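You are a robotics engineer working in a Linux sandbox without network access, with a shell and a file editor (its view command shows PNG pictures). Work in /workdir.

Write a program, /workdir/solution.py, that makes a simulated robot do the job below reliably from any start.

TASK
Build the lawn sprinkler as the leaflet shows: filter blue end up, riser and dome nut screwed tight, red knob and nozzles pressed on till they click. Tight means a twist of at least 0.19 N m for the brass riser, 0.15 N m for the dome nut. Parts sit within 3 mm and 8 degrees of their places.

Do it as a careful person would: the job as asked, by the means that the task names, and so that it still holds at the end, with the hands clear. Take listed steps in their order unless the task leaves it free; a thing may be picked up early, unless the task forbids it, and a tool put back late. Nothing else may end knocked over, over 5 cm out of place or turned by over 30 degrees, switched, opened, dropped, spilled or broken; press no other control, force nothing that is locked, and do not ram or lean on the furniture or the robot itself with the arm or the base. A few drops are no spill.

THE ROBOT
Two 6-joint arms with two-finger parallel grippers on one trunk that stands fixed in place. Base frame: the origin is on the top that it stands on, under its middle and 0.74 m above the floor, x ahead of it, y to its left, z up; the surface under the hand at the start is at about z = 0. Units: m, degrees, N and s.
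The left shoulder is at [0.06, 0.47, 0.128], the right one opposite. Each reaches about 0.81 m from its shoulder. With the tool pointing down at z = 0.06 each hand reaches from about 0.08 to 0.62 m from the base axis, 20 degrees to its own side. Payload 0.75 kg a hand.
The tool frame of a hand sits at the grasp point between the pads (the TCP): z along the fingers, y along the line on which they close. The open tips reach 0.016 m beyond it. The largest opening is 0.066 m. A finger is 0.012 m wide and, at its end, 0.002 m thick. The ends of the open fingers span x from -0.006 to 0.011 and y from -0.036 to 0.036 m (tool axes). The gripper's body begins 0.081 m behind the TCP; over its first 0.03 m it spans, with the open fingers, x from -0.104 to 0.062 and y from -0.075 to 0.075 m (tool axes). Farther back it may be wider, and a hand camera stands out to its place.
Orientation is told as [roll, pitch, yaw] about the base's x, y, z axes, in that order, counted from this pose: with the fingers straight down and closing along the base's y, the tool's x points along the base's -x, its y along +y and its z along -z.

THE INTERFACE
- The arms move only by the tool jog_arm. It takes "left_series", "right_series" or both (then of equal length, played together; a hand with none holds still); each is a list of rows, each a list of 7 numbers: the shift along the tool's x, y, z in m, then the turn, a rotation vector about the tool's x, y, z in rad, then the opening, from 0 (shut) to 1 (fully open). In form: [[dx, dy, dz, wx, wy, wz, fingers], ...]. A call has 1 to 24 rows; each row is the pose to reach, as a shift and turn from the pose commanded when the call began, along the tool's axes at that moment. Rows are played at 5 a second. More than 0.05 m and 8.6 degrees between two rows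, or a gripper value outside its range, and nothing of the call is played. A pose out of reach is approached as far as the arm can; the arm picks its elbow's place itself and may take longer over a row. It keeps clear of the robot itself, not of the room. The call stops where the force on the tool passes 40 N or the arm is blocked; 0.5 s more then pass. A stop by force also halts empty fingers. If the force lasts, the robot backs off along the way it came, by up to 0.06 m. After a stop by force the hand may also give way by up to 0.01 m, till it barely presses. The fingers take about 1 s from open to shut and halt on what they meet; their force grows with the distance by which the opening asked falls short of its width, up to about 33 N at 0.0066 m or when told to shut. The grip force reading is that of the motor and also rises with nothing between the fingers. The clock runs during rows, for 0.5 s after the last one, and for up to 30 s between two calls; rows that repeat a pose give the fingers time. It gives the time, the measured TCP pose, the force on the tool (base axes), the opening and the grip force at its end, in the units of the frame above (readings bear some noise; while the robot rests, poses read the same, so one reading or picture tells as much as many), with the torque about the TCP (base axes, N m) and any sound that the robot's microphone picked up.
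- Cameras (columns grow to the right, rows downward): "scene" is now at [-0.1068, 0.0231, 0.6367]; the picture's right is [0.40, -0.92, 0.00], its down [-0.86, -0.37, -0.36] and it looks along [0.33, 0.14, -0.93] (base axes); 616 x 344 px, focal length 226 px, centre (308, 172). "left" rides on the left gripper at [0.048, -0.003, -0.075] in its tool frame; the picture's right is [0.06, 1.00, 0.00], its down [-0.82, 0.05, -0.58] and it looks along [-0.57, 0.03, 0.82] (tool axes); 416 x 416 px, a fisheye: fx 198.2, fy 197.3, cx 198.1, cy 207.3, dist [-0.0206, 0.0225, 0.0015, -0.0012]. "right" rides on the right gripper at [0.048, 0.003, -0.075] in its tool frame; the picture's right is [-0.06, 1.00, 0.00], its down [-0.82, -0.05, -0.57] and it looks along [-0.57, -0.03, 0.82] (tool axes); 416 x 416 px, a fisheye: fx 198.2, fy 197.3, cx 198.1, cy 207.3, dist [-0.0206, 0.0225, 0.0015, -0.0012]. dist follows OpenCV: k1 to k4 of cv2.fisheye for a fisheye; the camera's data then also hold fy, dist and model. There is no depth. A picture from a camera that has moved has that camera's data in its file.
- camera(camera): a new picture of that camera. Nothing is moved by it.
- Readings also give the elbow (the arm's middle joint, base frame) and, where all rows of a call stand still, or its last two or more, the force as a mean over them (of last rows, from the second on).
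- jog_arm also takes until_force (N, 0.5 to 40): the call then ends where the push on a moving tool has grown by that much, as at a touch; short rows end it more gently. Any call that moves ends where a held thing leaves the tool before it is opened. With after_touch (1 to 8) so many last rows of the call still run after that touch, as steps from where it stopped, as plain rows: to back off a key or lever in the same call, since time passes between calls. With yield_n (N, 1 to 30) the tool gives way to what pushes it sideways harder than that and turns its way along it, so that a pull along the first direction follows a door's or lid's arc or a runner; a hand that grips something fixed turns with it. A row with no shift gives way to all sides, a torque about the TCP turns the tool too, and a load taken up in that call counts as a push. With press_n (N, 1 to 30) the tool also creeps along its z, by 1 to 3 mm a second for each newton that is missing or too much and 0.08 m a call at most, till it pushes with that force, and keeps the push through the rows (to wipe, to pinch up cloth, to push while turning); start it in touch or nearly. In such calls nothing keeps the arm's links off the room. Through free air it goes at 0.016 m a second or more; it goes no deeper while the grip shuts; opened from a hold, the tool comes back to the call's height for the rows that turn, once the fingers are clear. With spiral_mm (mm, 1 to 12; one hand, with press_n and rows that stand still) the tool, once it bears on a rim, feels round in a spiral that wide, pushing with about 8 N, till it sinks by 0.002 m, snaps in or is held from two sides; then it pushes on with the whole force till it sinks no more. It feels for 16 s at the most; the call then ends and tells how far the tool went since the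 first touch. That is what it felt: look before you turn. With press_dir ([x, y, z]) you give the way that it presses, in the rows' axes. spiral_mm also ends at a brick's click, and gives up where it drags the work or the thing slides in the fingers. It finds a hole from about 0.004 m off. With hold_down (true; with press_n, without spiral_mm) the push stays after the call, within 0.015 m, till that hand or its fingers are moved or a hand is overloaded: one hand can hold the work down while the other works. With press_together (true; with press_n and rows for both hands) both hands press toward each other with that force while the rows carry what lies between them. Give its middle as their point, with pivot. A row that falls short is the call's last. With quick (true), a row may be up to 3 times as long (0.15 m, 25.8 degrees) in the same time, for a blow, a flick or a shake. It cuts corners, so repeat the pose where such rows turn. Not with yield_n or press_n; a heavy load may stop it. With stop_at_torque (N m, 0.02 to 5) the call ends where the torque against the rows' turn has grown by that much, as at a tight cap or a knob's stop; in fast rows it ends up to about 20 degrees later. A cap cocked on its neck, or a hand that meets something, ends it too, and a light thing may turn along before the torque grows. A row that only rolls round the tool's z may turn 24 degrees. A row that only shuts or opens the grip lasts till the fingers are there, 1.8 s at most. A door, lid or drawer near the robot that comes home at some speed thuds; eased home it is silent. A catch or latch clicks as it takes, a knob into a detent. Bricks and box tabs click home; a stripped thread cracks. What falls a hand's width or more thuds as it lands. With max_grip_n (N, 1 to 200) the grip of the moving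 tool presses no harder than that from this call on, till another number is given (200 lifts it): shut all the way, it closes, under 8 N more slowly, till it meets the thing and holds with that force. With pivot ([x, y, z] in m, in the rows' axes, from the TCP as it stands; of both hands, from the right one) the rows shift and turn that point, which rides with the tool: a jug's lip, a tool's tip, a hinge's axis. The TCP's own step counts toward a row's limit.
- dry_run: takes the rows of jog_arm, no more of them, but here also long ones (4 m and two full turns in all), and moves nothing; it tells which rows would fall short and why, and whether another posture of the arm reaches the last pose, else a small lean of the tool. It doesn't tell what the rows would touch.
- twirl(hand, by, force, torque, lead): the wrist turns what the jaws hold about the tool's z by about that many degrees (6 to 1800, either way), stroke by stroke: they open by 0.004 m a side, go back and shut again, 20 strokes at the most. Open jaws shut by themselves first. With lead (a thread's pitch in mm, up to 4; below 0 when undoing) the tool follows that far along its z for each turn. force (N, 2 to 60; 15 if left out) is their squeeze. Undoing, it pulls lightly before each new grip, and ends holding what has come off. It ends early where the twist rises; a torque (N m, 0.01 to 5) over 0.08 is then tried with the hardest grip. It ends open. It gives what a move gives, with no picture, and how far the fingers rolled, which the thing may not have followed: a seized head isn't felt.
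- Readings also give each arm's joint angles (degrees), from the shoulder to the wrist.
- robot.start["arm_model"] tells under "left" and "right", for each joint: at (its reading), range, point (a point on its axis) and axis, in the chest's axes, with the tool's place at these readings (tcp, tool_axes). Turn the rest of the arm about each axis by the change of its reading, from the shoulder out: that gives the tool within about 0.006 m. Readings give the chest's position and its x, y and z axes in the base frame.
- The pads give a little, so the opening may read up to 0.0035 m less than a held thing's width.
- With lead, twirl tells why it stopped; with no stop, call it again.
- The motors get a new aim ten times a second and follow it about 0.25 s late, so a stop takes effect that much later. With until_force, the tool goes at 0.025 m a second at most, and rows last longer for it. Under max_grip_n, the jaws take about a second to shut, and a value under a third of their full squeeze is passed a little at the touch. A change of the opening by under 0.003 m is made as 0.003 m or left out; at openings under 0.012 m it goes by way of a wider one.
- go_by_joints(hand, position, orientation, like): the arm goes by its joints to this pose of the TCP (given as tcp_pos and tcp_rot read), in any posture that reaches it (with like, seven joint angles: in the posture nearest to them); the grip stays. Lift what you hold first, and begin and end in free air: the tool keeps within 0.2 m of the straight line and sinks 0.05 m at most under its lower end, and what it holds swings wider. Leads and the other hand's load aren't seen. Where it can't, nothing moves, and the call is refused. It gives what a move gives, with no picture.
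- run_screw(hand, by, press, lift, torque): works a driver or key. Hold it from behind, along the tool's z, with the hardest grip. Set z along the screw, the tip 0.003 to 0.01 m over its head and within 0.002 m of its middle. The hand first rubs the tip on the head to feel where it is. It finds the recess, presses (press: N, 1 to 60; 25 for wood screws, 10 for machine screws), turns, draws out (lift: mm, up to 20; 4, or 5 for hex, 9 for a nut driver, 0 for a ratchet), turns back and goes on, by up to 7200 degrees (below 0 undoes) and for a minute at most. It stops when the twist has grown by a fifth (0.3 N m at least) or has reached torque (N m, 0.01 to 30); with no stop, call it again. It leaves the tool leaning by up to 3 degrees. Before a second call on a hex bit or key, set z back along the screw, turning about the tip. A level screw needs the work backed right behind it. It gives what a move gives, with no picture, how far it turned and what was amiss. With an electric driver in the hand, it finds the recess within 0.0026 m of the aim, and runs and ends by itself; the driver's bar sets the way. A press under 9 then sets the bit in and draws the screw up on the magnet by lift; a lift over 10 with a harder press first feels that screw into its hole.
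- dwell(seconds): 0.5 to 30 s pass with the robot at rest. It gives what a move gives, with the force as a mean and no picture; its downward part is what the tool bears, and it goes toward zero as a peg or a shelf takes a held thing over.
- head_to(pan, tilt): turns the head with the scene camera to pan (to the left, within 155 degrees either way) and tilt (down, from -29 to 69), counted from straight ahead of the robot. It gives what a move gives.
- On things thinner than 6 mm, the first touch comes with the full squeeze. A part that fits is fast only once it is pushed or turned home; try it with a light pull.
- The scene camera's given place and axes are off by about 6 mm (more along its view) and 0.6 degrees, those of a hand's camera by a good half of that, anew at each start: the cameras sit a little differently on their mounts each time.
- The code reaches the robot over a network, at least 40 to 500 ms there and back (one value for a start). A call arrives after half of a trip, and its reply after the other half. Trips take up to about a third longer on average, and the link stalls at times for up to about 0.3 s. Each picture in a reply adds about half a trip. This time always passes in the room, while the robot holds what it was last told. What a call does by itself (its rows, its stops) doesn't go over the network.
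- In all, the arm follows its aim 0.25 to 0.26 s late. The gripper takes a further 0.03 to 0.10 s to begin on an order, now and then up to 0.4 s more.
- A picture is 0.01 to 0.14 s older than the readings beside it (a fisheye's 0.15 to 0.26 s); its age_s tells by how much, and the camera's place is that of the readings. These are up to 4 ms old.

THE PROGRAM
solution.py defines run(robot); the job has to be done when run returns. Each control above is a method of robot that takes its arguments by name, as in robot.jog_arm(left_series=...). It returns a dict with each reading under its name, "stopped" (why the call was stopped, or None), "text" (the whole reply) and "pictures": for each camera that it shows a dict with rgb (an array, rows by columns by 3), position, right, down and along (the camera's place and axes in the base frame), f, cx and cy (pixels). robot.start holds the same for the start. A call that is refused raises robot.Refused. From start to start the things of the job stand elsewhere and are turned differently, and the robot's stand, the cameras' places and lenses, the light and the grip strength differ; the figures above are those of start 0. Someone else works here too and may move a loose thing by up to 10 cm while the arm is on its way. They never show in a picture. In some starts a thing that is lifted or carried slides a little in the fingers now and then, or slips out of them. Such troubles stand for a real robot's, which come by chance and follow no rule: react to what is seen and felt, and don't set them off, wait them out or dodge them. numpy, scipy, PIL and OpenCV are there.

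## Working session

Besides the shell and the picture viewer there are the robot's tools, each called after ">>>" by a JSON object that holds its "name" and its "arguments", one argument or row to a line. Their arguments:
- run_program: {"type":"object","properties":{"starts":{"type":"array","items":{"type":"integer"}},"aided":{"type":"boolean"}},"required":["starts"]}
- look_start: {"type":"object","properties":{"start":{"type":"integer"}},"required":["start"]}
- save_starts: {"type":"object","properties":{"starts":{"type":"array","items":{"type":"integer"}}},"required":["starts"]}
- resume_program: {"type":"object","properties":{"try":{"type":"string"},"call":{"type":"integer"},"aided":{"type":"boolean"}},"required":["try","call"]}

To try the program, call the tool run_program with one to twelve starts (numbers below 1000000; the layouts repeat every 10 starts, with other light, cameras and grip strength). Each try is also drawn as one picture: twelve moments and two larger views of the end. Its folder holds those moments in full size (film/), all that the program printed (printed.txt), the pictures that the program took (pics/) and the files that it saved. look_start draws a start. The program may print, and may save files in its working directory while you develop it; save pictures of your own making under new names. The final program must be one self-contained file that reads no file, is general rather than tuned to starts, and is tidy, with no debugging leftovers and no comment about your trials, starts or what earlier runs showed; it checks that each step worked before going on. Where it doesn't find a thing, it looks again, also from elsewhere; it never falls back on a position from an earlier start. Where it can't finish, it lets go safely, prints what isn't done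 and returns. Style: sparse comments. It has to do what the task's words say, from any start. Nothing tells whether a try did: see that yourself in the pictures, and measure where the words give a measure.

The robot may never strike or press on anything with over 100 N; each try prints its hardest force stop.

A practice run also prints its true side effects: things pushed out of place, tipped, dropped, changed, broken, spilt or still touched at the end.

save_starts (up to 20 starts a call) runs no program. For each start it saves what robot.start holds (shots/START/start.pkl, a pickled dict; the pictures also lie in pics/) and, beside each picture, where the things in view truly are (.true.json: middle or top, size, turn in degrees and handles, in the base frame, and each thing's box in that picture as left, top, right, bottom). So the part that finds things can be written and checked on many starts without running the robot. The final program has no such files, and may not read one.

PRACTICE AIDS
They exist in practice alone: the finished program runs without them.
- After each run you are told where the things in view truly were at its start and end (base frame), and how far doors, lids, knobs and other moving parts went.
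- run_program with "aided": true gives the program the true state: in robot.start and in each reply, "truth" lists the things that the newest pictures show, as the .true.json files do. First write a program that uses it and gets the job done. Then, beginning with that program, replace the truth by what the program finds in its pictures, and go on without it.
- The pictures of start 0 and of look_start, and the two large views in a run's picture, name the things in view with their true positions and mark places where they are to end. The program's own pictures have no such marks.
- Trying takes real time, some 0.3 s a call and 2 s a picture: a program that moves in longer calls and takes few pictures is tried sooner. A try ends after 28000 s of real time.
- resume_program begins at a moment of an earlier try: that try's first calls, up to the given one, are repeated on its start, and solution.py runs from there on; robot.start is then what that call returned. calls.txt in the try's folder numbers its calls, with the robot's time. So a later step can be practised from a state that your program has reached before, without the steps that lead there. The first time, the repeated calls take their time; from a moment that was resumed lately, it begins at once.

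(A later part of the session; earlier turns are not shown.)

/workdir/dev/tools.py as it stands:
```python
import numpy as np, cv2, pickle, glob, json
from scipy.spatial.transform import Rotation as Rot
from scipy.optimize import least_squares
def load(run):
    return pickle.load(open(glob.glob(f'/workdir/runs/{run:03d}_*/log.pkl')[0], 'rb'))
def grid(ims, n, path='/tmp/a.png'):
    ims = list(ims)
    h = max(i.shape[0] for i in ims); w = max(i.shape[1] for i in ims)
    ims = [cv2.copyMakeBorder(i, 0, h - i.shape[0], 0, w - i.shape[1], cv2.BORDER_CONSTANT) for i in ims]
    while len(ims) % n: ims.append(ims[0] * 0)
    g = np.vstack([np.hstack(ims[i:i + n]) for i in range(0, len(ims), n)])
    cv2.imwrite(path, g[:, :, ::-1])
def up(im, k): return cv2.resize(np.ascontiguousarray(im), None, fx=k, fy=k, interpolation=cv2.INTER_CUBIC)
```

View /tmp/a.png

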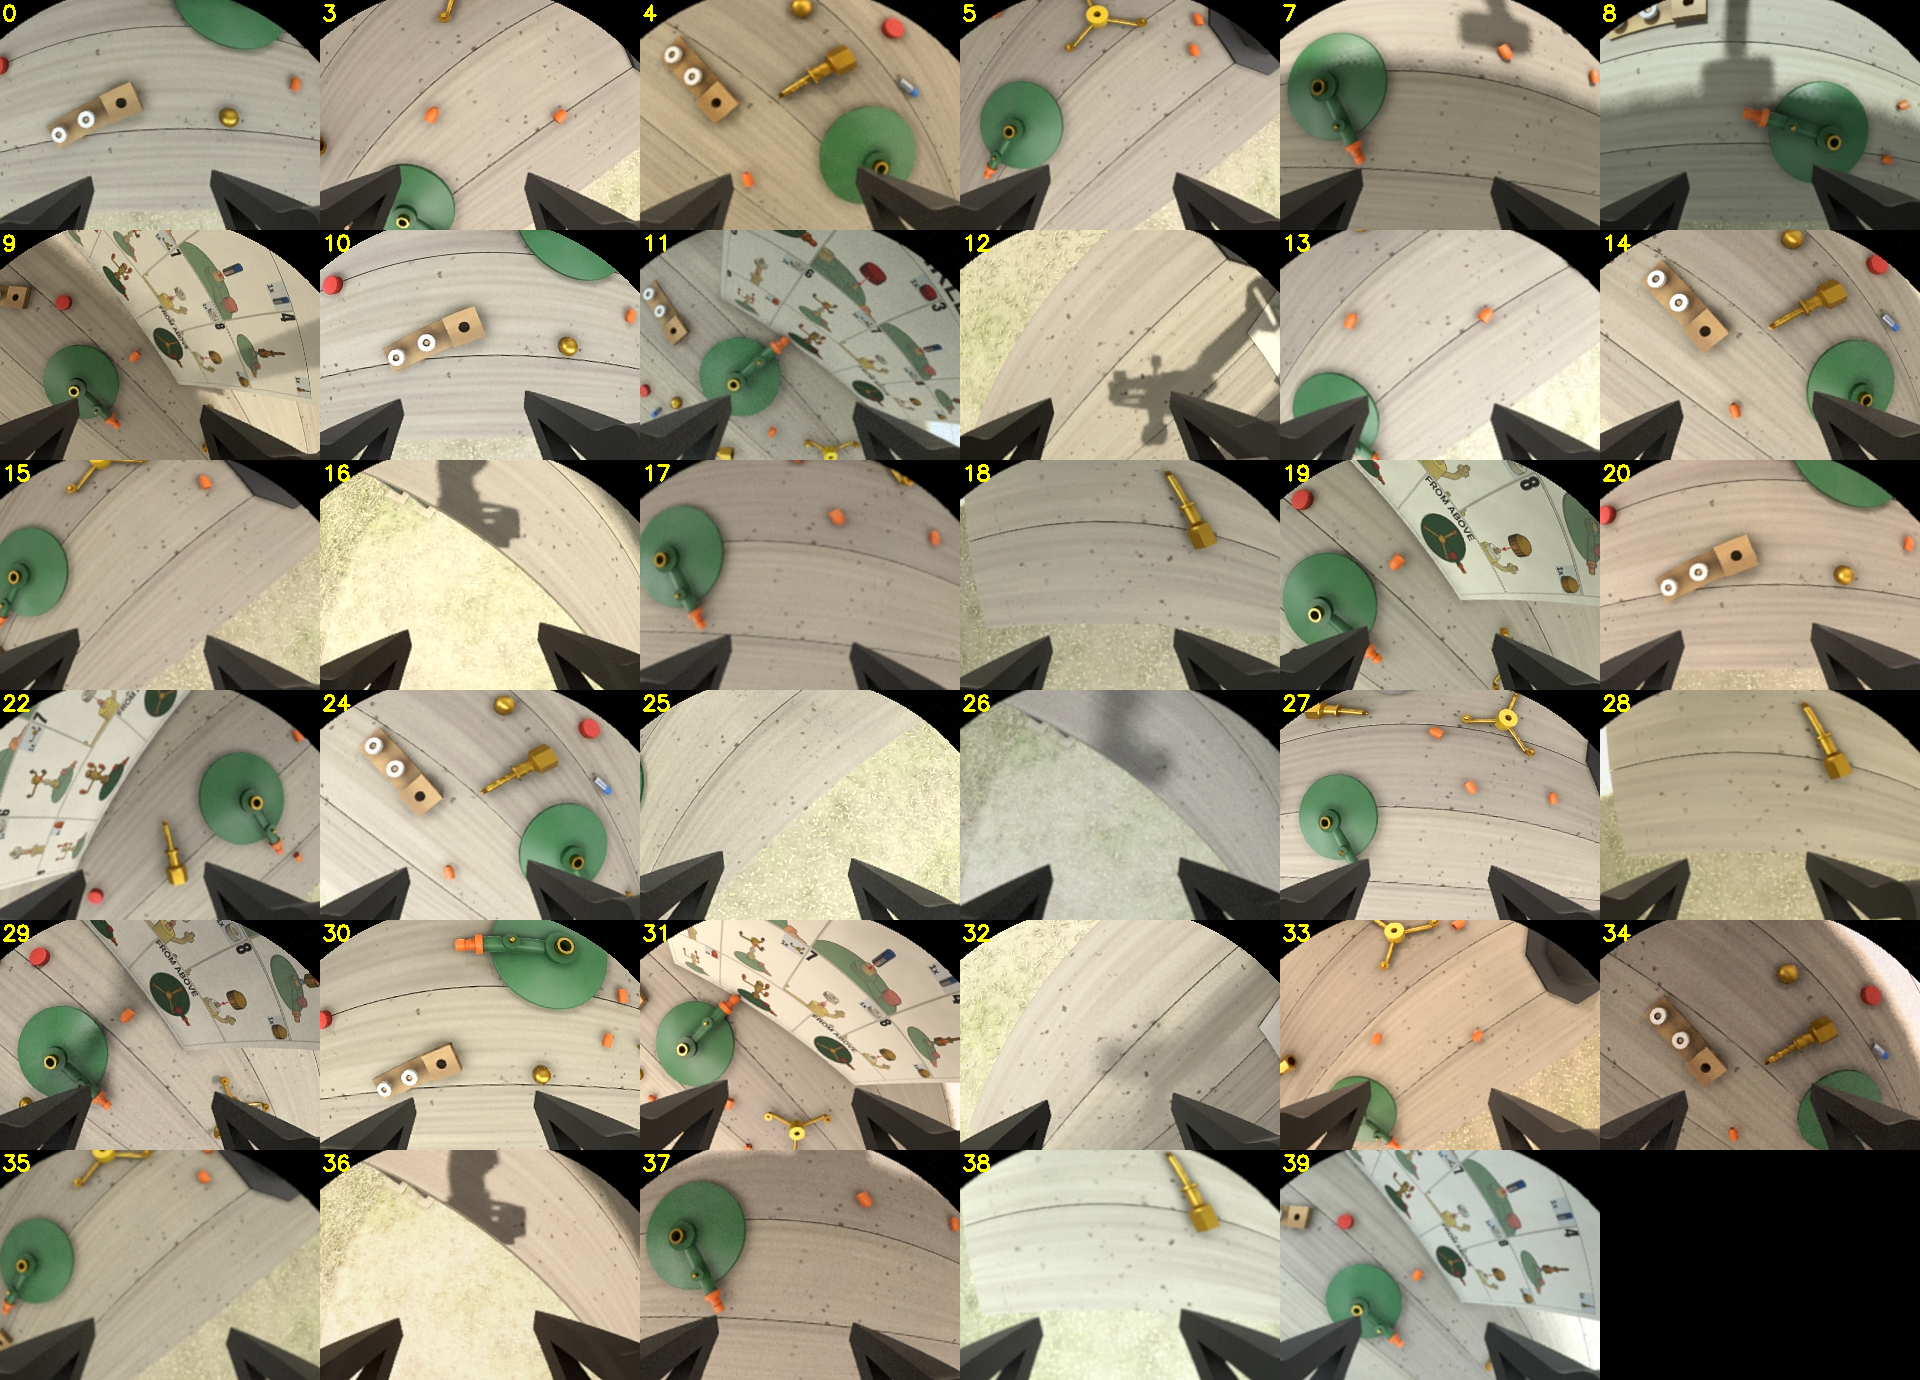

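```bash
cd /workdir; cat > dev/core.py <<'EOF'
import numpy as np
import cv2
from scipy.spatial.transform import Rotation as Rot

X, Y, Z = np.eye(3)
DOWN = np.diag([-1.0, 1.0, -1.0])
MM = 0.001


# ---------------------------------------------------------------- geometry

def unit(v):
    v = np.asarray(v, float)
    return v / np.maximum(np.linalg.norm(v, axis=-1, keepdims=True), 1e-12)


def turn(axis, degrees):
    return Rot.from_rotvec(unit(axis) * np.radians(degrees)).as_matrix()


def rotvec(R):
    return Rot.from_matrix(R).as_rotvec()


def frame(p=(0, 0, 0), R=None):
    T = np.eye(4)
    T[:3, 3] = p
    if R is not None:
        T[:3, :3] = R
    return T


def inv(T):
    return frame(-T[:3, :3].T @ T[:3, 3], T[:3, :3].T)


def apply(T, P):
    return np.asarray(P) @ T[:3, :3].T + T[:3, 3]


def shifted(T, d):
    return frame(T[:3, 3] + d, T[:3, :3])


def twist(x):
    return frame(x[:3], Rot.from_rotvec(x[3:]).as_matrix())


def angle(a, b):
    return float(np.degrees(np.arccos(np.clip(unit(a) @ unit(b), -1, 1))))


def align(a, b):
    n = np.cross(a, b)
    if np.linalg.norm(n) < 1e-9:
        return np.eye(3) if np.dot(a, b) > 0 else turn(np.cross(a, [0.3, 0.5, 0.81]), 180)
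    return turn(n, angle(a, b))


def heading(degrees):
    return np.array([np.cos(np.radians(degrees)), np.sin(np.radians(degrees)), 0.0])


def bearing(v):
    return float(np.degrees(np.arctan2(v[1], v[0])))


def wrap(degrees, period=360.0):
    return (degrees + period / 2) % period - period / 2


# ---------------------------------------------------------------- pictures

TABLE, GREEN, BRASS, RED, ORANGE, BLUE, WHITE, WOOD, DARK, GREY = range(10)


def ramp(v, lo, hi):
    return np.clip((v - lo) / (hi - lo), 0, 1)


class View:
    """One picture: its lens, its stated pose and a score for each colour."""

    def __init__(self, pic):
        self.pose = frame(pic['position'], Rot.from_matrix(np.column_stack(
            [pic['right'], pic['down'], pic['along']])).as_matrix())
        self.f = np.array([pic['f'], pic.get('fy', pic['f'])], float)
        self.c = np.array([pic['cx'], pic['cy']], float) - 0.5
        self.dist = np.array(pic['dist'], float) if pic.get('model') == 'fisheye' else None
        self.raw = np.asarray(pic['rgb'])
        self.size = np.array(self.raw.shape[1::-1])
        self.rgb = self._balanced(self.raw.astype(np.float32))
        self.colour = self._scores(cv2.GaussianBlur(self.rgb, (0, 0), 0.6))

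    @staticmethod
    def _balanced(rgb):
        px = rgb[::2, ::2].reshape(-1, 3) + 4
        px = px[(px.min(1) > 55) & (px.max(1) < 252)]
        if len(px) < 100:
            return rgb
        chroma = np.log(px[:, [0, 2]] / px[:, [1]])
        mode = np.array([0.08, -0.12])
        for reach in (0.3, 0.2, 0.12, 0.12):
            near = np.linalg.norm(chroma - mode, axis=1) < reach
            if near.sum() > 50:
                mode = np.median(chroma[near], axis=0)
        return rgb * np.exp([0.07 - mode[0], 0, -0.1 - mode[1]]).astype(np.float32)

    @staticmethod
    def _scores(rgb):
        r, g, b = np.moveaxis(np.log(rgb + 8), 2, 0)
        rg, gb, top = r - g - 0.07, g - b - 0.1, rgb.max(2)
        hue = np.degrees(np.arctan2(gb, rg))
        sat = np.hypot(rg, gb)
        s = np.zeros(rgb.shape[:2] + (10,), np.float32)
        s[..., GREEN] = ramp(-rg, 0.08, 0.3) * ramp(gb, -0.2, -0.05)
        s[..., BLUE] = ramp(-gb, 0.15, 0.45) * ramp(-rg, 0.0, 0.2)
        s[..., BRASS] = ramp(gb, 0.18, 0.6) * ramp(hue, 48, 62) * ramp(-hue, -112, -100)
        s[..., RED] = ramp(rg, 0.25, 0.7) * ramp(-hue, -22, -10) * ramp(hue, -50, -30)
        s[..., ORANGE] = ramp(rg, 0.15, 0.5) * ramp(hue, 8, 18) * ramp(-hue, -60, -48)
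        s[..., WOOD] = ramp(sat, 0.12, 0.3) * ramp(-sat, -0.9, -0.6) * ramp(hue, 25, 40) * ramp(-hue, -85, -70)
        plain = ramp(-sat, -0.32, -0.14)
        level = np.median(top[(top > 60) & (sat < 0.2)]) if ((top > 60) & (sat < 0.2)).any() else 150
        s[..., DARK] = ramp(-top / level, -0.55, -0.35) * ramp(-sat, -0.55, -0.3)
        s[..., WHITE] = plain * ramp(top / level, 0.85, 1.35)
        s[..., TABLE] = s[..., GREY] = plain * (1 - s[..., DARK])
        return s

    def project(self, P):
        """Pixels of points given in the camera's own frame."""
        P = np.asarray(P, float)
        if self.dist is None:
            return P[..., :2] / np.maximum(P[..., 2:], 1e-6) * self.f + self.c
        r = np.maximum(np.hypot(P[..., 0], P[..., 1]), 1e-12)
        return P[..., :2] * (self._bend(np.arctan2(r, P[..., 2])) / r)[..., None] * self.f + self.c

    def _bend(self, t):
        k, u = self.dist, t * t
        return t * (1 + u * (k[0] + u * (k[1] + u * (k[2] + u * k[3]))))

    def rays(self, px):
        q = (np.asarray(px, float) - self.c) / self.f
        if self.dist is None:
            return unit(np.concatenate([q, np.ones_like(q[..., :1])], -1))
        r = np.maximum(np.linalg.norm(q, axis=-1), 1e-12)
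        t = np.minimum(r, 1.6)
        for _ in range(5):
            t = t * np.minimum(r, 1.6) / self._bend(t)
        return np.concatenate([q * (np.sin(t) / r)[..., None], np.cos(t)[..., None]], -1)

    def inside(self, px, margin=3):
        ok = np.all((px > margin) & (px < self.size - 1 - margin), -1)
        if self.dist is not None:
            ok &= np.linalg.norm(px - self.c, axis=-1) < 205 - margin
        return ok

    def sample(self, image, px):
        px = np.asarray(px, np.float32)
        x0 = np.clip(np.floor(px[..., 0]).astype(int), 0, self.size[0] - 2)
        y0 = np.clip(np.floor(px[..., 1]).astype(int), 0, self.size[1] - 2)
        a, b = np.clip(px[..., 0] - x0, 0, 1), np.clip(px[..., 1] - y0, 0, 1)
        if image.ndim == 3:
            a, b = a[..., None], b[..., None]
        return ((image[y0, x0] * (1 - a) + image[y0, x0 + 1] * a) * (1 - b)
                + (image[y0 + 1, x0] * (1 - a) + image[y0 + 1, x0 + 1] * a) * b)


# ---------------------------------------------------------------- solids

class Lathe:
    """A solid of revolution; the profile lists (radius, height, colour of the next face) in mm."""

    def __init__(self, profile, at=(0, 0, 0), axis=Z, traced=True):
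        self.T = frame(np.array(at, float) * MM, align(Z, axis))
        p = np.array([q[:2] for q in profile], float) * MM
        self.r0, self.z0, self.r1, self.z1 = p[:-1, 0], p[:-1, 1], p[1:, 0], p[1:, 1]
        self.colours = np.array([q[2] for q in profile[:-1]])
        self.rims = p[p[:, 0] > 0]
        self.traced = traced
        self.centre = np.array([0, 0, (p[:, 1].min() + p[:, 1].max()) / 2])
        self.reach = np.hypot(p[:, 0], p[:, 1] - self.centre[2]).max()

    def cast(self, o, d):
        dz = np.where(np.abs(d[:, 2:]) < 1e-9, 1e-9, d[:, 2:])
        flat = np.abs(self.z1 - self.z0) < 1e-7
        k = (self.r1 - self.r0) / np.where(flat, 1, self.z1 - self.z0)
        ro = self.r0 + k * (o[2] - self.z0)
        dd, od, oo = (d[:, :2] ** 2).sum(1, keepdims=True), d[:, :2] @ o[:2, None], o[:2] @ o[:2]
        a, b, c = dd - (k * dz) ** 2, od - ro * k * dz, oo - ro ** 2
        a = np.where(np.abs(a) < 1e-12, 1e-12, a)
        disc = b * b - a * c
        root = np.sqrt(np.maximum(disc, 0))
        best = np.full(a.shape, np.inf)
        for t in ((-b - root) / a, (-b + root) / a):
            z = o[2] + t * dz
            ok = ~flat & (disc > 0) & (t > 0) & ((z - self.z0) * (z - self.z1) <= 0)
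            best = np.where(ok, np.minimum(best, t), best)
        t = (self.z0 - o[2]) / dz
        r = np.sqrt(np.maximum(oo + 2 * t * od + t * t * dd, 0))
        best = np.where(flat & (t > 0) & ((r - self.r0) * (r - self.r1) <= 0), t, best)
        face = best.argmin(1)
        return best.min(1), self.colours[face]

    def contour(self, o, spacing):
        P, D = [], []
        for r, z in self.rims:
            a = np.linspace(0, 2 * np.pi, int(np.clip(2 * np.pi * r / spacing, 16, 150)), endpoint=False)
            P.append(np.column_stack([r * np.cos(a), r * np.sin(a), np.full(len(a), z)]))
            D.append(np.column_stack([-np.sin(a), np.cos(a), 0 * a]))
        for r0, z0, r1, z1 in zip(self.r0, self.z0, self.r1, self.z1):
            if abs(z1 - z0) < 1e-7:
                continue
            c = (r0 + (r1 - r0) / (z1 - z0) * (o[2] - z0)) / max(np.hypot(o[0], o[1]), 1e-9)
            if abs(c) >= 1:
                continue
            n = int(max(1, round(np.hypot(r1 - r0, z1 - z0) / spacing)))
            s = (np.arange(n)[:, None] + 0.5) / n
            for a in np.arctan2(o[1], o[0]) + np.arccos(c) * np.array([1, -1]):
                e = np.array([np.cos(a), np.sin(a), 0])
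                p0, p1 = r0 * e + z0 * Z, r1 * e + z1 * Z
                P.append(p0 + s * (p1 - p0))
                D.append(np.tile(unit(p1 - p0), (n, 1)))
        return np.vstack(P), np.vstack(D)
EOF
cat > dev/core2.py <<'EOF'


class Block:
    """A convex solid spanned by its corners, in mm."""

    def __init__(self, corners, colour, traced=True):
        pts = np.array(corners, float) * MM
        hull = ConvexHull(pts)
        self.T, self.colour, self.traced = np.eye(4), colour, traced
        self.planes = np.unique(hull.equations.round(7), axis=0)
        self.centre = pts.mean(0)
        self.reach = np.linalg.norm(pts - self.centre, axis=1).max()
        self.edges = []
        for i, (face, others) in enumerate(zip(hull.simplices, hull.neighbors)):
            for k, j in enumerate(others):
                if j > i and hull.equations[i, :3] @ hull.equations[j, :3] < 0.9999:
                    self.edges.append(pts[np.delete(face, k)])

    def cast(self, o, d):
        slope = d @ self.planes[:, :3].T
        t = -(self.planes[:, :3] @ o + self.planes[:, 3]) / np.where(np.abs(slope) < 1e-12, 1e-12, slope)
        enter = np.where(slope < 0, t, -np.inf).max(1)
        leave = np.where(slope >= 0, t, np.inf).min(1)
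        return np.where((enter < leave) & (enter > 0), enter, np.inf), np.full(len(d), self.colour)

    def contour(self, o, spacing):
        P, D = [], []
        for a, b in self.edges:
            n = int(np.clip(np.linalg.norm(b - a) / spacing, 1, 60))
            P.append(a + (np.arange(n)[:, None] + 0.5) / n * (b - a))
            D.append(np.tile(unit(b - a), (n, 1)))
        return np.vstack(P), np.vstack(D)


def cast(items, rays):
    """Depth, colour and item met by each ray; items are (solids, pose in the camera's frame)."""
    depth, colour, owner = np.full(len(rays), np.inf), np.full(len(rays), TABLE), np.full(len(rays), -1)
    for i, (solids, T) in enumerate(items):
        for solid in solids:
            A = T @ solid.T
            c = apply(A, solid.centre)
            near = np.flatnonzero(c @ c - np.maximum(rays @ c, 0) ** 2 < solid.reach ** 2)
            if len(near):
                t, col = solid.cast(inv(A)[:3, 3], rays[near] @ A[:3, :3])
                hit = t < depth[near]
                depth[near[hit]], colour[near[hit]], owner[near[hit]] = t[hit], col[hit], i
    return depth, colour, owner


def outline(view, items, index, step=2.0):
    """Points of one item where the picture should change colour: place, normal and both colours."""
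    solids, T = items[index]
    P, D = [], []
    for solid in solids:
        if solid.traced:
            A = T @ solid.T
            far = np.linalg.norm(apply(A, solid.centre))
            p, d = solid.contour(inv(A)[:3, 3], step * far / view.f[0])
            P.append(apply(A, p))
            D.append(d @ A[:3, :3].T)
    P, D = np.vstack(P), np.vstack(D)
    px = view.project(P)
    normal = unit(view.project(P + D * 1e-4) - px)[:, ::-1] * [1, -1]
    keep = view.inside(px) & (P[:, 2] > 0.005)
    P, px, normal = P[keep], px[keep], normal[keep]
    n = len(P)
    depth, colour, owner = (v.reshape(2, n) for v in cast(
        items, view.rays(np.vstack([px - 0.08 * normal, px + 0.08 * normal]))))
    far = np.linalg.norm(P, axis=1)
    keep = ((colour[0] != colour[1]) & (np.abs(depth.min(0) - far) < 0.025 * far)
            & (owner[depth.argmin(0), np.arange(n)] == index))
    P, px, normal, colour = P[keep], px[keep], normal[keep], colour[:, keep]
    wider = cast(items, view.rays(np.vstack([px - 1.8 * normal, px + 1.8 * normal])))[1].reshape(2, -1)
    keep = (wider == colour).all(0)
    return P[keep], px[keep], normal[keep], colour[:, keep]


def find_edges(view, px, normal, colour, reach):
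    """Offset along each normal to the best matching edge, and how good the match is."""
    pad = 4
    s = np.arange(-2 * reach - pad, 2 * reach + pad + 1) * 0.5
    line = px[:, None] + s[None, :, None] * normal[:, None]
    rgb = view.sample(view.rgb, line)
    scores = view.sample(view.colour, line)
    row = np.arange(len(px))
    a, b = scores[row, :, colour[0]], scores[row, :, colour[1]]
    n = len(s) - 2 * pad

    def at(v, k):
        return v[:, pad + k:pad + k + n]

    def before(v):
        return (at(v, -4) + at(v, -3)) / 2

    def after(v):
        return (at(v, 4) + at(v, 3)) / 2

    drop, rise = np.clip(before(a) - after(a), 0, 1), np.clip(after(b) - before(b), 0, 1)
    vague = np.isin(colour, (TABLE, GREY))
    match = np.where(vague[:1].T, rise * (0.4 + 0.6 * before(a)),
                     np.where(vague[1:].T, drop * (0.4 + 0.6 * after(b)), np.sqrt(drop * rise)))
    hidden = np.maximum(before(scores[..., DARK]), after(scores[..., DARK]))
    match *= np.where((colour == DARK).any(0)[:, None], 1, 1 - 0.9 * hidden)
    slope = np.linalg.norm(at(rgb, 1) - at(rgb, -1), axis=2)
    merit = match * np.sqrt(slope) * (1 - 0.3 * (s[pad:-pad] / reach) ** 2)
    k = merit.argmax(1)
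    window = rgb[row[:, None], k[:, None] + np.arange(2 * pad + 1)]
    lo, hi = window[:, :2].mean(1), window[:, -2:].mean(1)
    mix = np.einsum('nkc,nc->nk', window - lo[:, None], hi - lo) / (((hi - lo) ** 2).sum(1)[:, None] + 1e-6)
    offset = s[pad + k] - 0.5 * (np.clip(mix[:, 1:-1], -0.1, 1.1) - 0.5).sum(1)
    return offset, match[row, k]
EOF
sed -i 's/^from scipy.spatial.transform import Rotation as Rot/from scipy.spatial import ConvexHull\nfrom scipy.spatial.transform import Rotation as Rot/' dev/core.py; cat dev/core2.py >> dev/core.py; rm dev/core2.py
cat >> dev/tools.py <<'EOF'
from core import *
def draw(view, items, k=4, box=None, idx=None, reach=None, flip=True, all_edges=False):
    im = up(view.raw, k)
    for i in (range(len(items)) if idx is None else idx):
        if not any(s.traced for s in items[i][0]): continue
        P, px, nrm, col = outline(view, items, i)
        for q in px: cv2.circle(im, tuple(np.round(((q + 0.5) * k - 0.5) * 16).astype(int)), 14, (255, 0, 255), -1, cv2.LINE_AA, 4)
        if reach and len(px):
            off, w = find_edges(view, px, nrm, col, reach)
            for q, ww in zip(px + off[:, None] * nrm, w):
                if ww > 0.15: cv2.circle(im, tuple(np.round(((q + 0.5) * k - 0.5) * 16).astype(int)), 10, (0, 255, 255), -1, cv2.LINE_AA, 4)
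    if box: im = im[box[1] * k:box[3] * k, box[0] * k:box[2] * k]
    return im[::-1, ::-1] if flip else im
def devfit(views, make, x0, reaches=(12, 8, 5, 3, 2, 2), prior=None, scale=None, verbose=False):
    """make(x) -> for each view a list of items. Geometry may depend on x: residual = distance of edge points to new outline."""
    from scipy.spatial import cKDTree
    x = np.array(x0, float)
    for reach in reaches:
        obs = []
        for v, items in zip(views, make(x)):
            for i in range(len(items)):
                if not any(s.traced for s in items[i][0]): continue
                P, px, nrm, col = outline(v, items, i)
                if len(px) == 0: continue
                off, w = find_edges(v, px, nrm, col, reach)
                ok = w > 0.15
                obs.append((views.index(v), i, px[ok], nrm[ok], off[ok], w[ok], P[ok], items[i]))
        def raw(v, item):
            solids, T = item; P = []; D = []
            for s in solids:
                if s.traced:
                    A = T @ s.T; p, d = s.contour(inv(A)[:3, 3], 2.0 * np.linalg.norm(apply(A, s.centre)) / v.f[0]); P.append(apply(A, p)); D.append(d @ A[:3, :3].T)
            return np.vstack(P), np.vstack(D)
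        def res(y):
            M = make(y); out = []
            for vi, i, px, nrm, off, w, P0, _ in obs:
                P, D = raw(views[vi], M[vi][i])
                j = cKDTree(P).query(P0)[1]
                Q = P[j] + D[j] * ((P0 - P[j]) * D[j]).sum(1, keepdims=True)
                out.append(((views[vi].project(Q) - px) * nrm).sum(1) - off)
            return np.concatenate(out)
        r0 = res(x); W = np.concatenate([o[5] for o in obs])
        J = np.column_stack([np.clip((res(x + np.eye(len(x))[k] * 0.02) - r0) / 0.02, -8, 8) for k in range(len(x))])
        dx = np.zeros(len(x)); pw = np.full(len(x), 1e-3) if prior is None else 1 / np.array(prior, float) ** 2
        for it in range(8):
            r = r0 + J @ dx; c = max(0.35, reach / (2 + 2 * it))
            w = W / (1 + (r / c) ** 2)
            H = J.T @ (J * w[:, None]) / 0.5 + np.diag(pw)
            dx = -np.linalg.solve(H, J.T @ (w * r0) / 0.5 + pw * (x - x0))
        x = x + dx
        if verbose: print(reach, len(r), np.median(np.abs(r)).round(3))
    return x, np.sqrt(np.diag(np.linalg.inv(H))), np.median(np.abs(r))
def mt(x): return frame(np.array(x[:3]) * MM, Rot.from_rotvec(np.radians(x[3:6])).as_matrix())
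np.set_printoptions(precision=2, suppress=True, linewidth=180)
EOF
cat > /tmp/t.py <<'EOF'
import sys; sys.path.insert(0,'dev')
from tools import *
L=load(5)
V=[View(r['pictures']['left']) for n,kw,r in L if n=='camera']
def foot(g):
    dz,ro,ri,top,boss,sx,sr,sz,pz,c0,c1,cr=g
    return [Lathe([(0,0,GREEN),(85,0,GREEN),(85,dz,GREEN),(22,16,GREEN),(22,boss,GREEN),(ro,boss,BRASS),(ro,top,BRASS),(ri,top,DARK),(ri,15,DARK),(0,15,DARK)]),
      Lathe([(0,0,GREEN),(11,0,GREEN),(11,c0,GREEN),(0,c0,GREEN)],(0,0,pz),X,False),
      Lathe([(0,c0,ORANGE),(cr,c0,ORANGE),(cr,c1,ORANGE),(8,c1,ORANGE),(8,127,ORANGE),(0,127,ORANGE)],(0,0,pz),X),
      Lathe([(0,10,GREEN),(11,10,GREEN),(11,32,GREEN),(sr,32,BRASS),(sr,sz,BRASS),(0,sz,BRASS)],(sx,0,0))]
g0=[3,11,8,46,32,65,3,42,18,95,103,13]
F=frame([0.191,0.141,0],turn(Z,-138))@frame([-0.021,0,0])
out=[]
xs=[]
for v in V:
    C=inv(v.pose)@F
    m=foot(g0)
    x,s,e=devfit([v],lambda x:[[(m,C@mt(x))]],np.zeros(6),reaches=(20,12,8,5,3))
    print(x,s,e); xs.append(x)
x0=np.concatenate([g0]+xs)
def make(x):
    m=foot(x[:12]); return [[(m,inv(v.pose)@F@mt(x[12+6*i:18+6*i]))] for i,v in enumerate(V)]
x,s,e=devfit(V,make,x0,reaches=(6,5,3,3,2),verbose=True)
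print(x[:12],s[:12]); print(x[12:].reshape(-1,6))
grid([draw(v,it,3,(60,20,330,230),reach=2) for v,it in list(zip(V,make(x)))[:8:2]],2)
EOF
time python3 /tmp/t.py
```

```text
[ 6.84 -8.03  0.48 -1.71 -0.49  1.44] [0.1  0.09 0.18 0.13 0.16 0.12] 0.44006251441891875
[10.9  -1.88  6.29 -1.58 -4.29 -0.41] [0.1  0.09 0.14 0.12 0.16 0.17] 0.4639257906864457
[ -0.56 -10.27  -3.6   -2.97  -1.35   1.89] [0.09 0.11 0.19 0.16 0.14 0.12] 0.4032143827773872
[ 2.64 -1.78 -0.05 -1.36 -2.29  1.21] [0.09 0.12 0.16 0.18 0.13 0.15] 0.3899041176051369
[-2.38  1.   -1.65  0.55 -1.36  2.58] [0.12 0.17 0.16 0.13 0.14 0.13] 0.5867972895679193
[ 4.68 -4.58  1.56 -2.08 -2.8   0.12] [ 0.1   0.12  0.17  0.8   0.58 31.61] 0.21298796337604908
[-5.24 -5.69  1.15 -2.39 -4.53  0.65] [0.1  0.09 0.18 0.13 0.15 0.11] 0.4920573128465011
[-9.23 -9.32 -0.93 -2.1   0.61  0.56] [ 0.18  0.11  0.17  0.22  0.61 31.62] 0.45300719448611737
[ 3.47 -0.37  3.2  -0.66 -2.51  0.91] [0.11 0.11 0.18 0.15 0.15 0.1 ] 0.3676635965162506
6 2258 0.232
5 2199 0.174
3 2542 0.156
3 2534 0.159
2 2201 0.163
[  4.27  10.58   6.9   42.95  43.44  61.93   2.57  42.59  14.21  95.49 104.15  13.02] [0.4  0.04 0.07 0.57 0.38 0.17 0.06 0.44 0.43 0.38 0.26 0.09]
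[[  5.58  -7.92  -1.6   -2.31  -2.81   1.14]
 [ 11.22  -2.27   5.48  -1.03  -3.71   0.63]
 [ -0.87 -10.38  -4.75  -2.88  -2.05   1.92]
 [  2.45  -1.52  -1.06  -1.82  -2.72   1.47]
 [ -2.09   2.23  -1.29  -1.34  -1.85   2.22]
 [  4.36  -4.66   0.2   -2.07  -3.43   0.26]
 [ -3.27  -5.96  -0.84  -2.31  -2.25   1.14]
 [-10.38  -8.76  -1.03  -2.73  -1.16   2.11]
 [  3.06  -0.12   2.11  -1.03  -3.26   0.73]]
real	0m4.567s
user	0m5.058s
sys	0m0.164s
```

View /tmp/a.png

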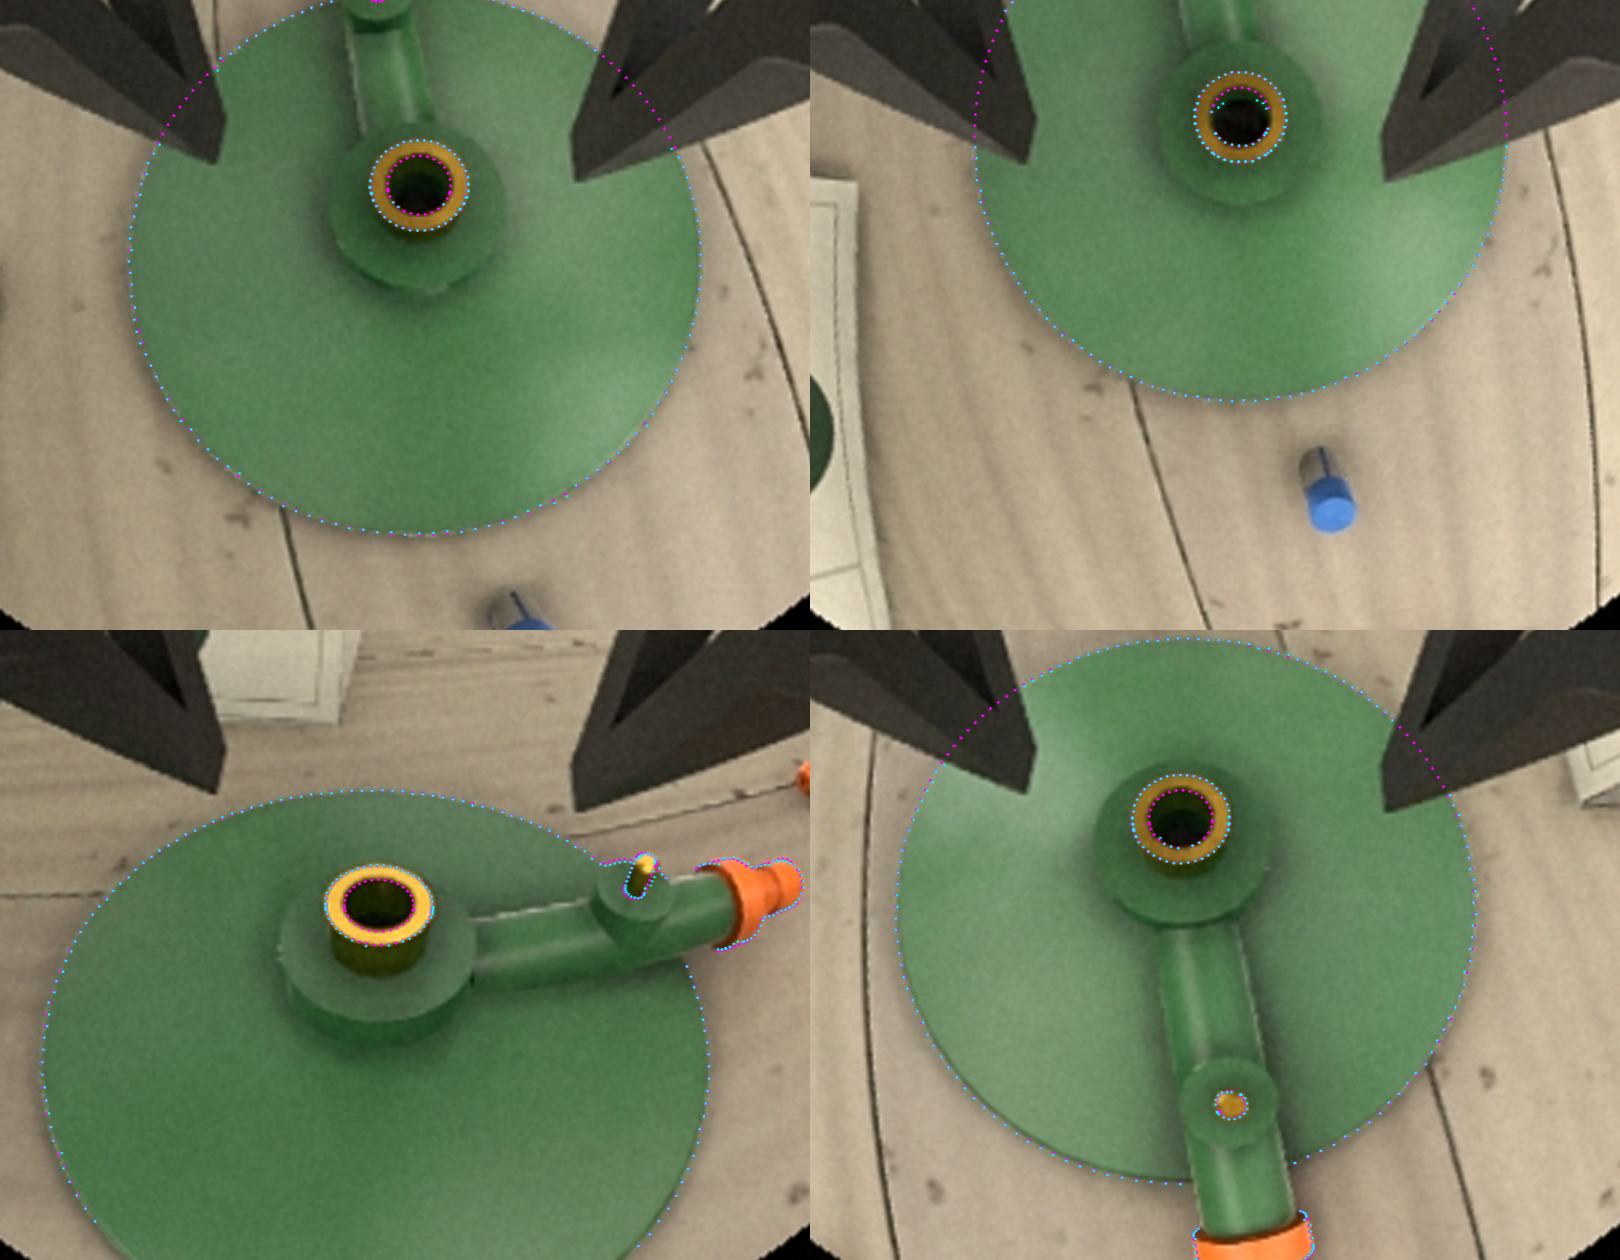

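```bash
cd /workdir; cat > /tmp/t.py <<'EOF'
import sys; sys.path.insert(0,'dev')
from tools import *
L=load(5)
s=L[0][2]
np.set_printoptions(precision=4)
for h in ('left','right'):
    m=s['arm_model'][h]
    idx=[0,1,3,4,5,6]
    P=np.array(m['point'])[idx]+[0,0,0.128];A=np.array(m['axis'])[idx];at=np.array(m['at'])[idx]
    def fk(q,n=6):
        T=np.eye(4)
        for i in range(n):
            R=turn(A[i],q[i]-at[i]); T=T@frame(P[i]-R@P[i],R)
        return T
    z=np.zeros(6)
    for i in range(6):
        T=fk(z,i); print(h,i,apply(T,P[i]),T[:3,:3]@A[i])
    T0=frame(np.array(m['tcp'])+[0,0,0.128],np.array(m['tool_axes']).T)
    print(fk(z)@T0)
    E=[]
    for n,kw,r in L:
        if h+'_tcp_pos' in r:
            T=fk(np.array(r[h+'_joint angles'])[idx])@T0
            E.append(np.r_[(T[:3,3]-r[h+'_tcp_pos'])*1000,np.degrees(rotvec(T[:3,:3]@(Rot.from_euler('xyz',r[h+'_tcp_rot'],degrees=True).as_matrix()@DOWN).T))])
    print(np.mean(E,0),np.std(E,0))
# camera in tool frame
for sd in (0,3,4):
  d=pickle.load(open(f'shots/{sd}/start.pkl','rb'))
  for h in ('left','right'):
    T=frame(d[h+'_tcp_pos'],Rot.from_euler('xyz',d[h+'_tcp_rot'],degrees=True).as_matrix()@DOWN)
    C=inv(T)@View(d['pictures'][h]).pose
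    print(h,C[:3,3],Rot.from_matrix(C[:3,:3]).as_euler('ZYZ',degrees=True), C[:3,:3].T.ravel())
EOF
python3 /tmp/t.py
```

```text
left 0 [0.06 0.47 0.08] [ 0.  0. -1.]
left 1 [0.06  0.47  0.128] [0. 1. 0.]
left 2 [0.1195 0.47   0.428 ] [ 0.  1. -0.]
left 3 [0.1195 0.47   0.6281] [-0.0001  0.     -1.    ]
left 4 [0.1195 0.47   0.7281] [-0.  1.  0.]
left 5 [0.1194 0.47   0.8329] [-0.0001  0.0001 -1.    ]
[[ 1.      0.0007 -0.0007  0.1194]
 [-0.0007  1.     -0.0001  0.47  ]
 [ 0.0007  0.0001  1.      0.9278]
 [ 0.      0.      0.      1.    ]]
[ 0.0158 -0.0001  0.0906  0.0042 -0.0098 -0.0267] [0.218  0.2157 0.276  0.0524 0.0458 0.0484]
right 0 [ 0.06 -0.47  0.08] [0. 0. 1.]
right 1 [ 0.06  -0.47   0.128] [-0.0001  1.      0.    ]
right 2 [ 0.1196 -0.47    0.4281] [-0.0001  1.     -0.    ]
right 3 [ 0.1197 -0.4701  0.6281] [ 0.0001 -0.0001  1.    ]
right 4 [ 0.1197 -0.47    0.728 ] [-0.0001  1.      0.    ]
right 5 [ 0.1196 -0.47    0.8328] [0.0002 0.     1.    ]
[[ 1.     -0.001  -0.0006  0.1196]
 [ 0.001   1.      0.     -0.47  ]
 [ 0.0006  0.      1.      0.9278]
 [ 0.      0.      0.      1.    ]]
[ 0.0689  0.1316 -0.027  -0.002   0.0463  0.0061] [0.2271 0.202  0.1723 0.0295 0.0495 0.0498]
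left [ 0.0471 -0.0033 -0.0742] [176.4118  35.0433 -89.8354] [ 0.0602  0.9982 -0.0016 -0.8173  0.0484 -0.5742 -0.5731  0.0359  0.8187]
right [ 0.0475  0.0042 -0.074 ] [-176.6605   35.0291  -89.9058] [-0.0596  0.9982 -0.0009 -0.8174 -0.0493 -0.574  -0.573  -0.0334  0.8189]
left [ 0.0481 -0.0021 -0.0745] [176.6287  35.12   -89.9094] [ 0.0575  0.9983 -0.0009 -0.8166  0.0465 -0.5753 -0.5743  0.0338  0.8179]
right [ 0.0492  0.0025 -0.0739] [-176.4944   35.0521  -89.973 ] [-0.0615  0.9981 -0.0003 -0.8171 -0.0505 -0.5743 -0.5732 -0.0351  0.8186]
left [ 0.0471 -0.0033 -0.0743] [176.6212  35.2122 -90.0698] [ 0.0599  0.9982  0.0007 -0.8155  0.0494 -0.5766 -0.5756  0.034   0.817 ]
right [ 0.0482  0.0046 -0.0737] [-176.4837   35.2411  -90.0493] [-0.0606  0.9982  0.0005 -0.8152 -0.0492 -0.577  -0.5759 -0.0354  0.8167]
```

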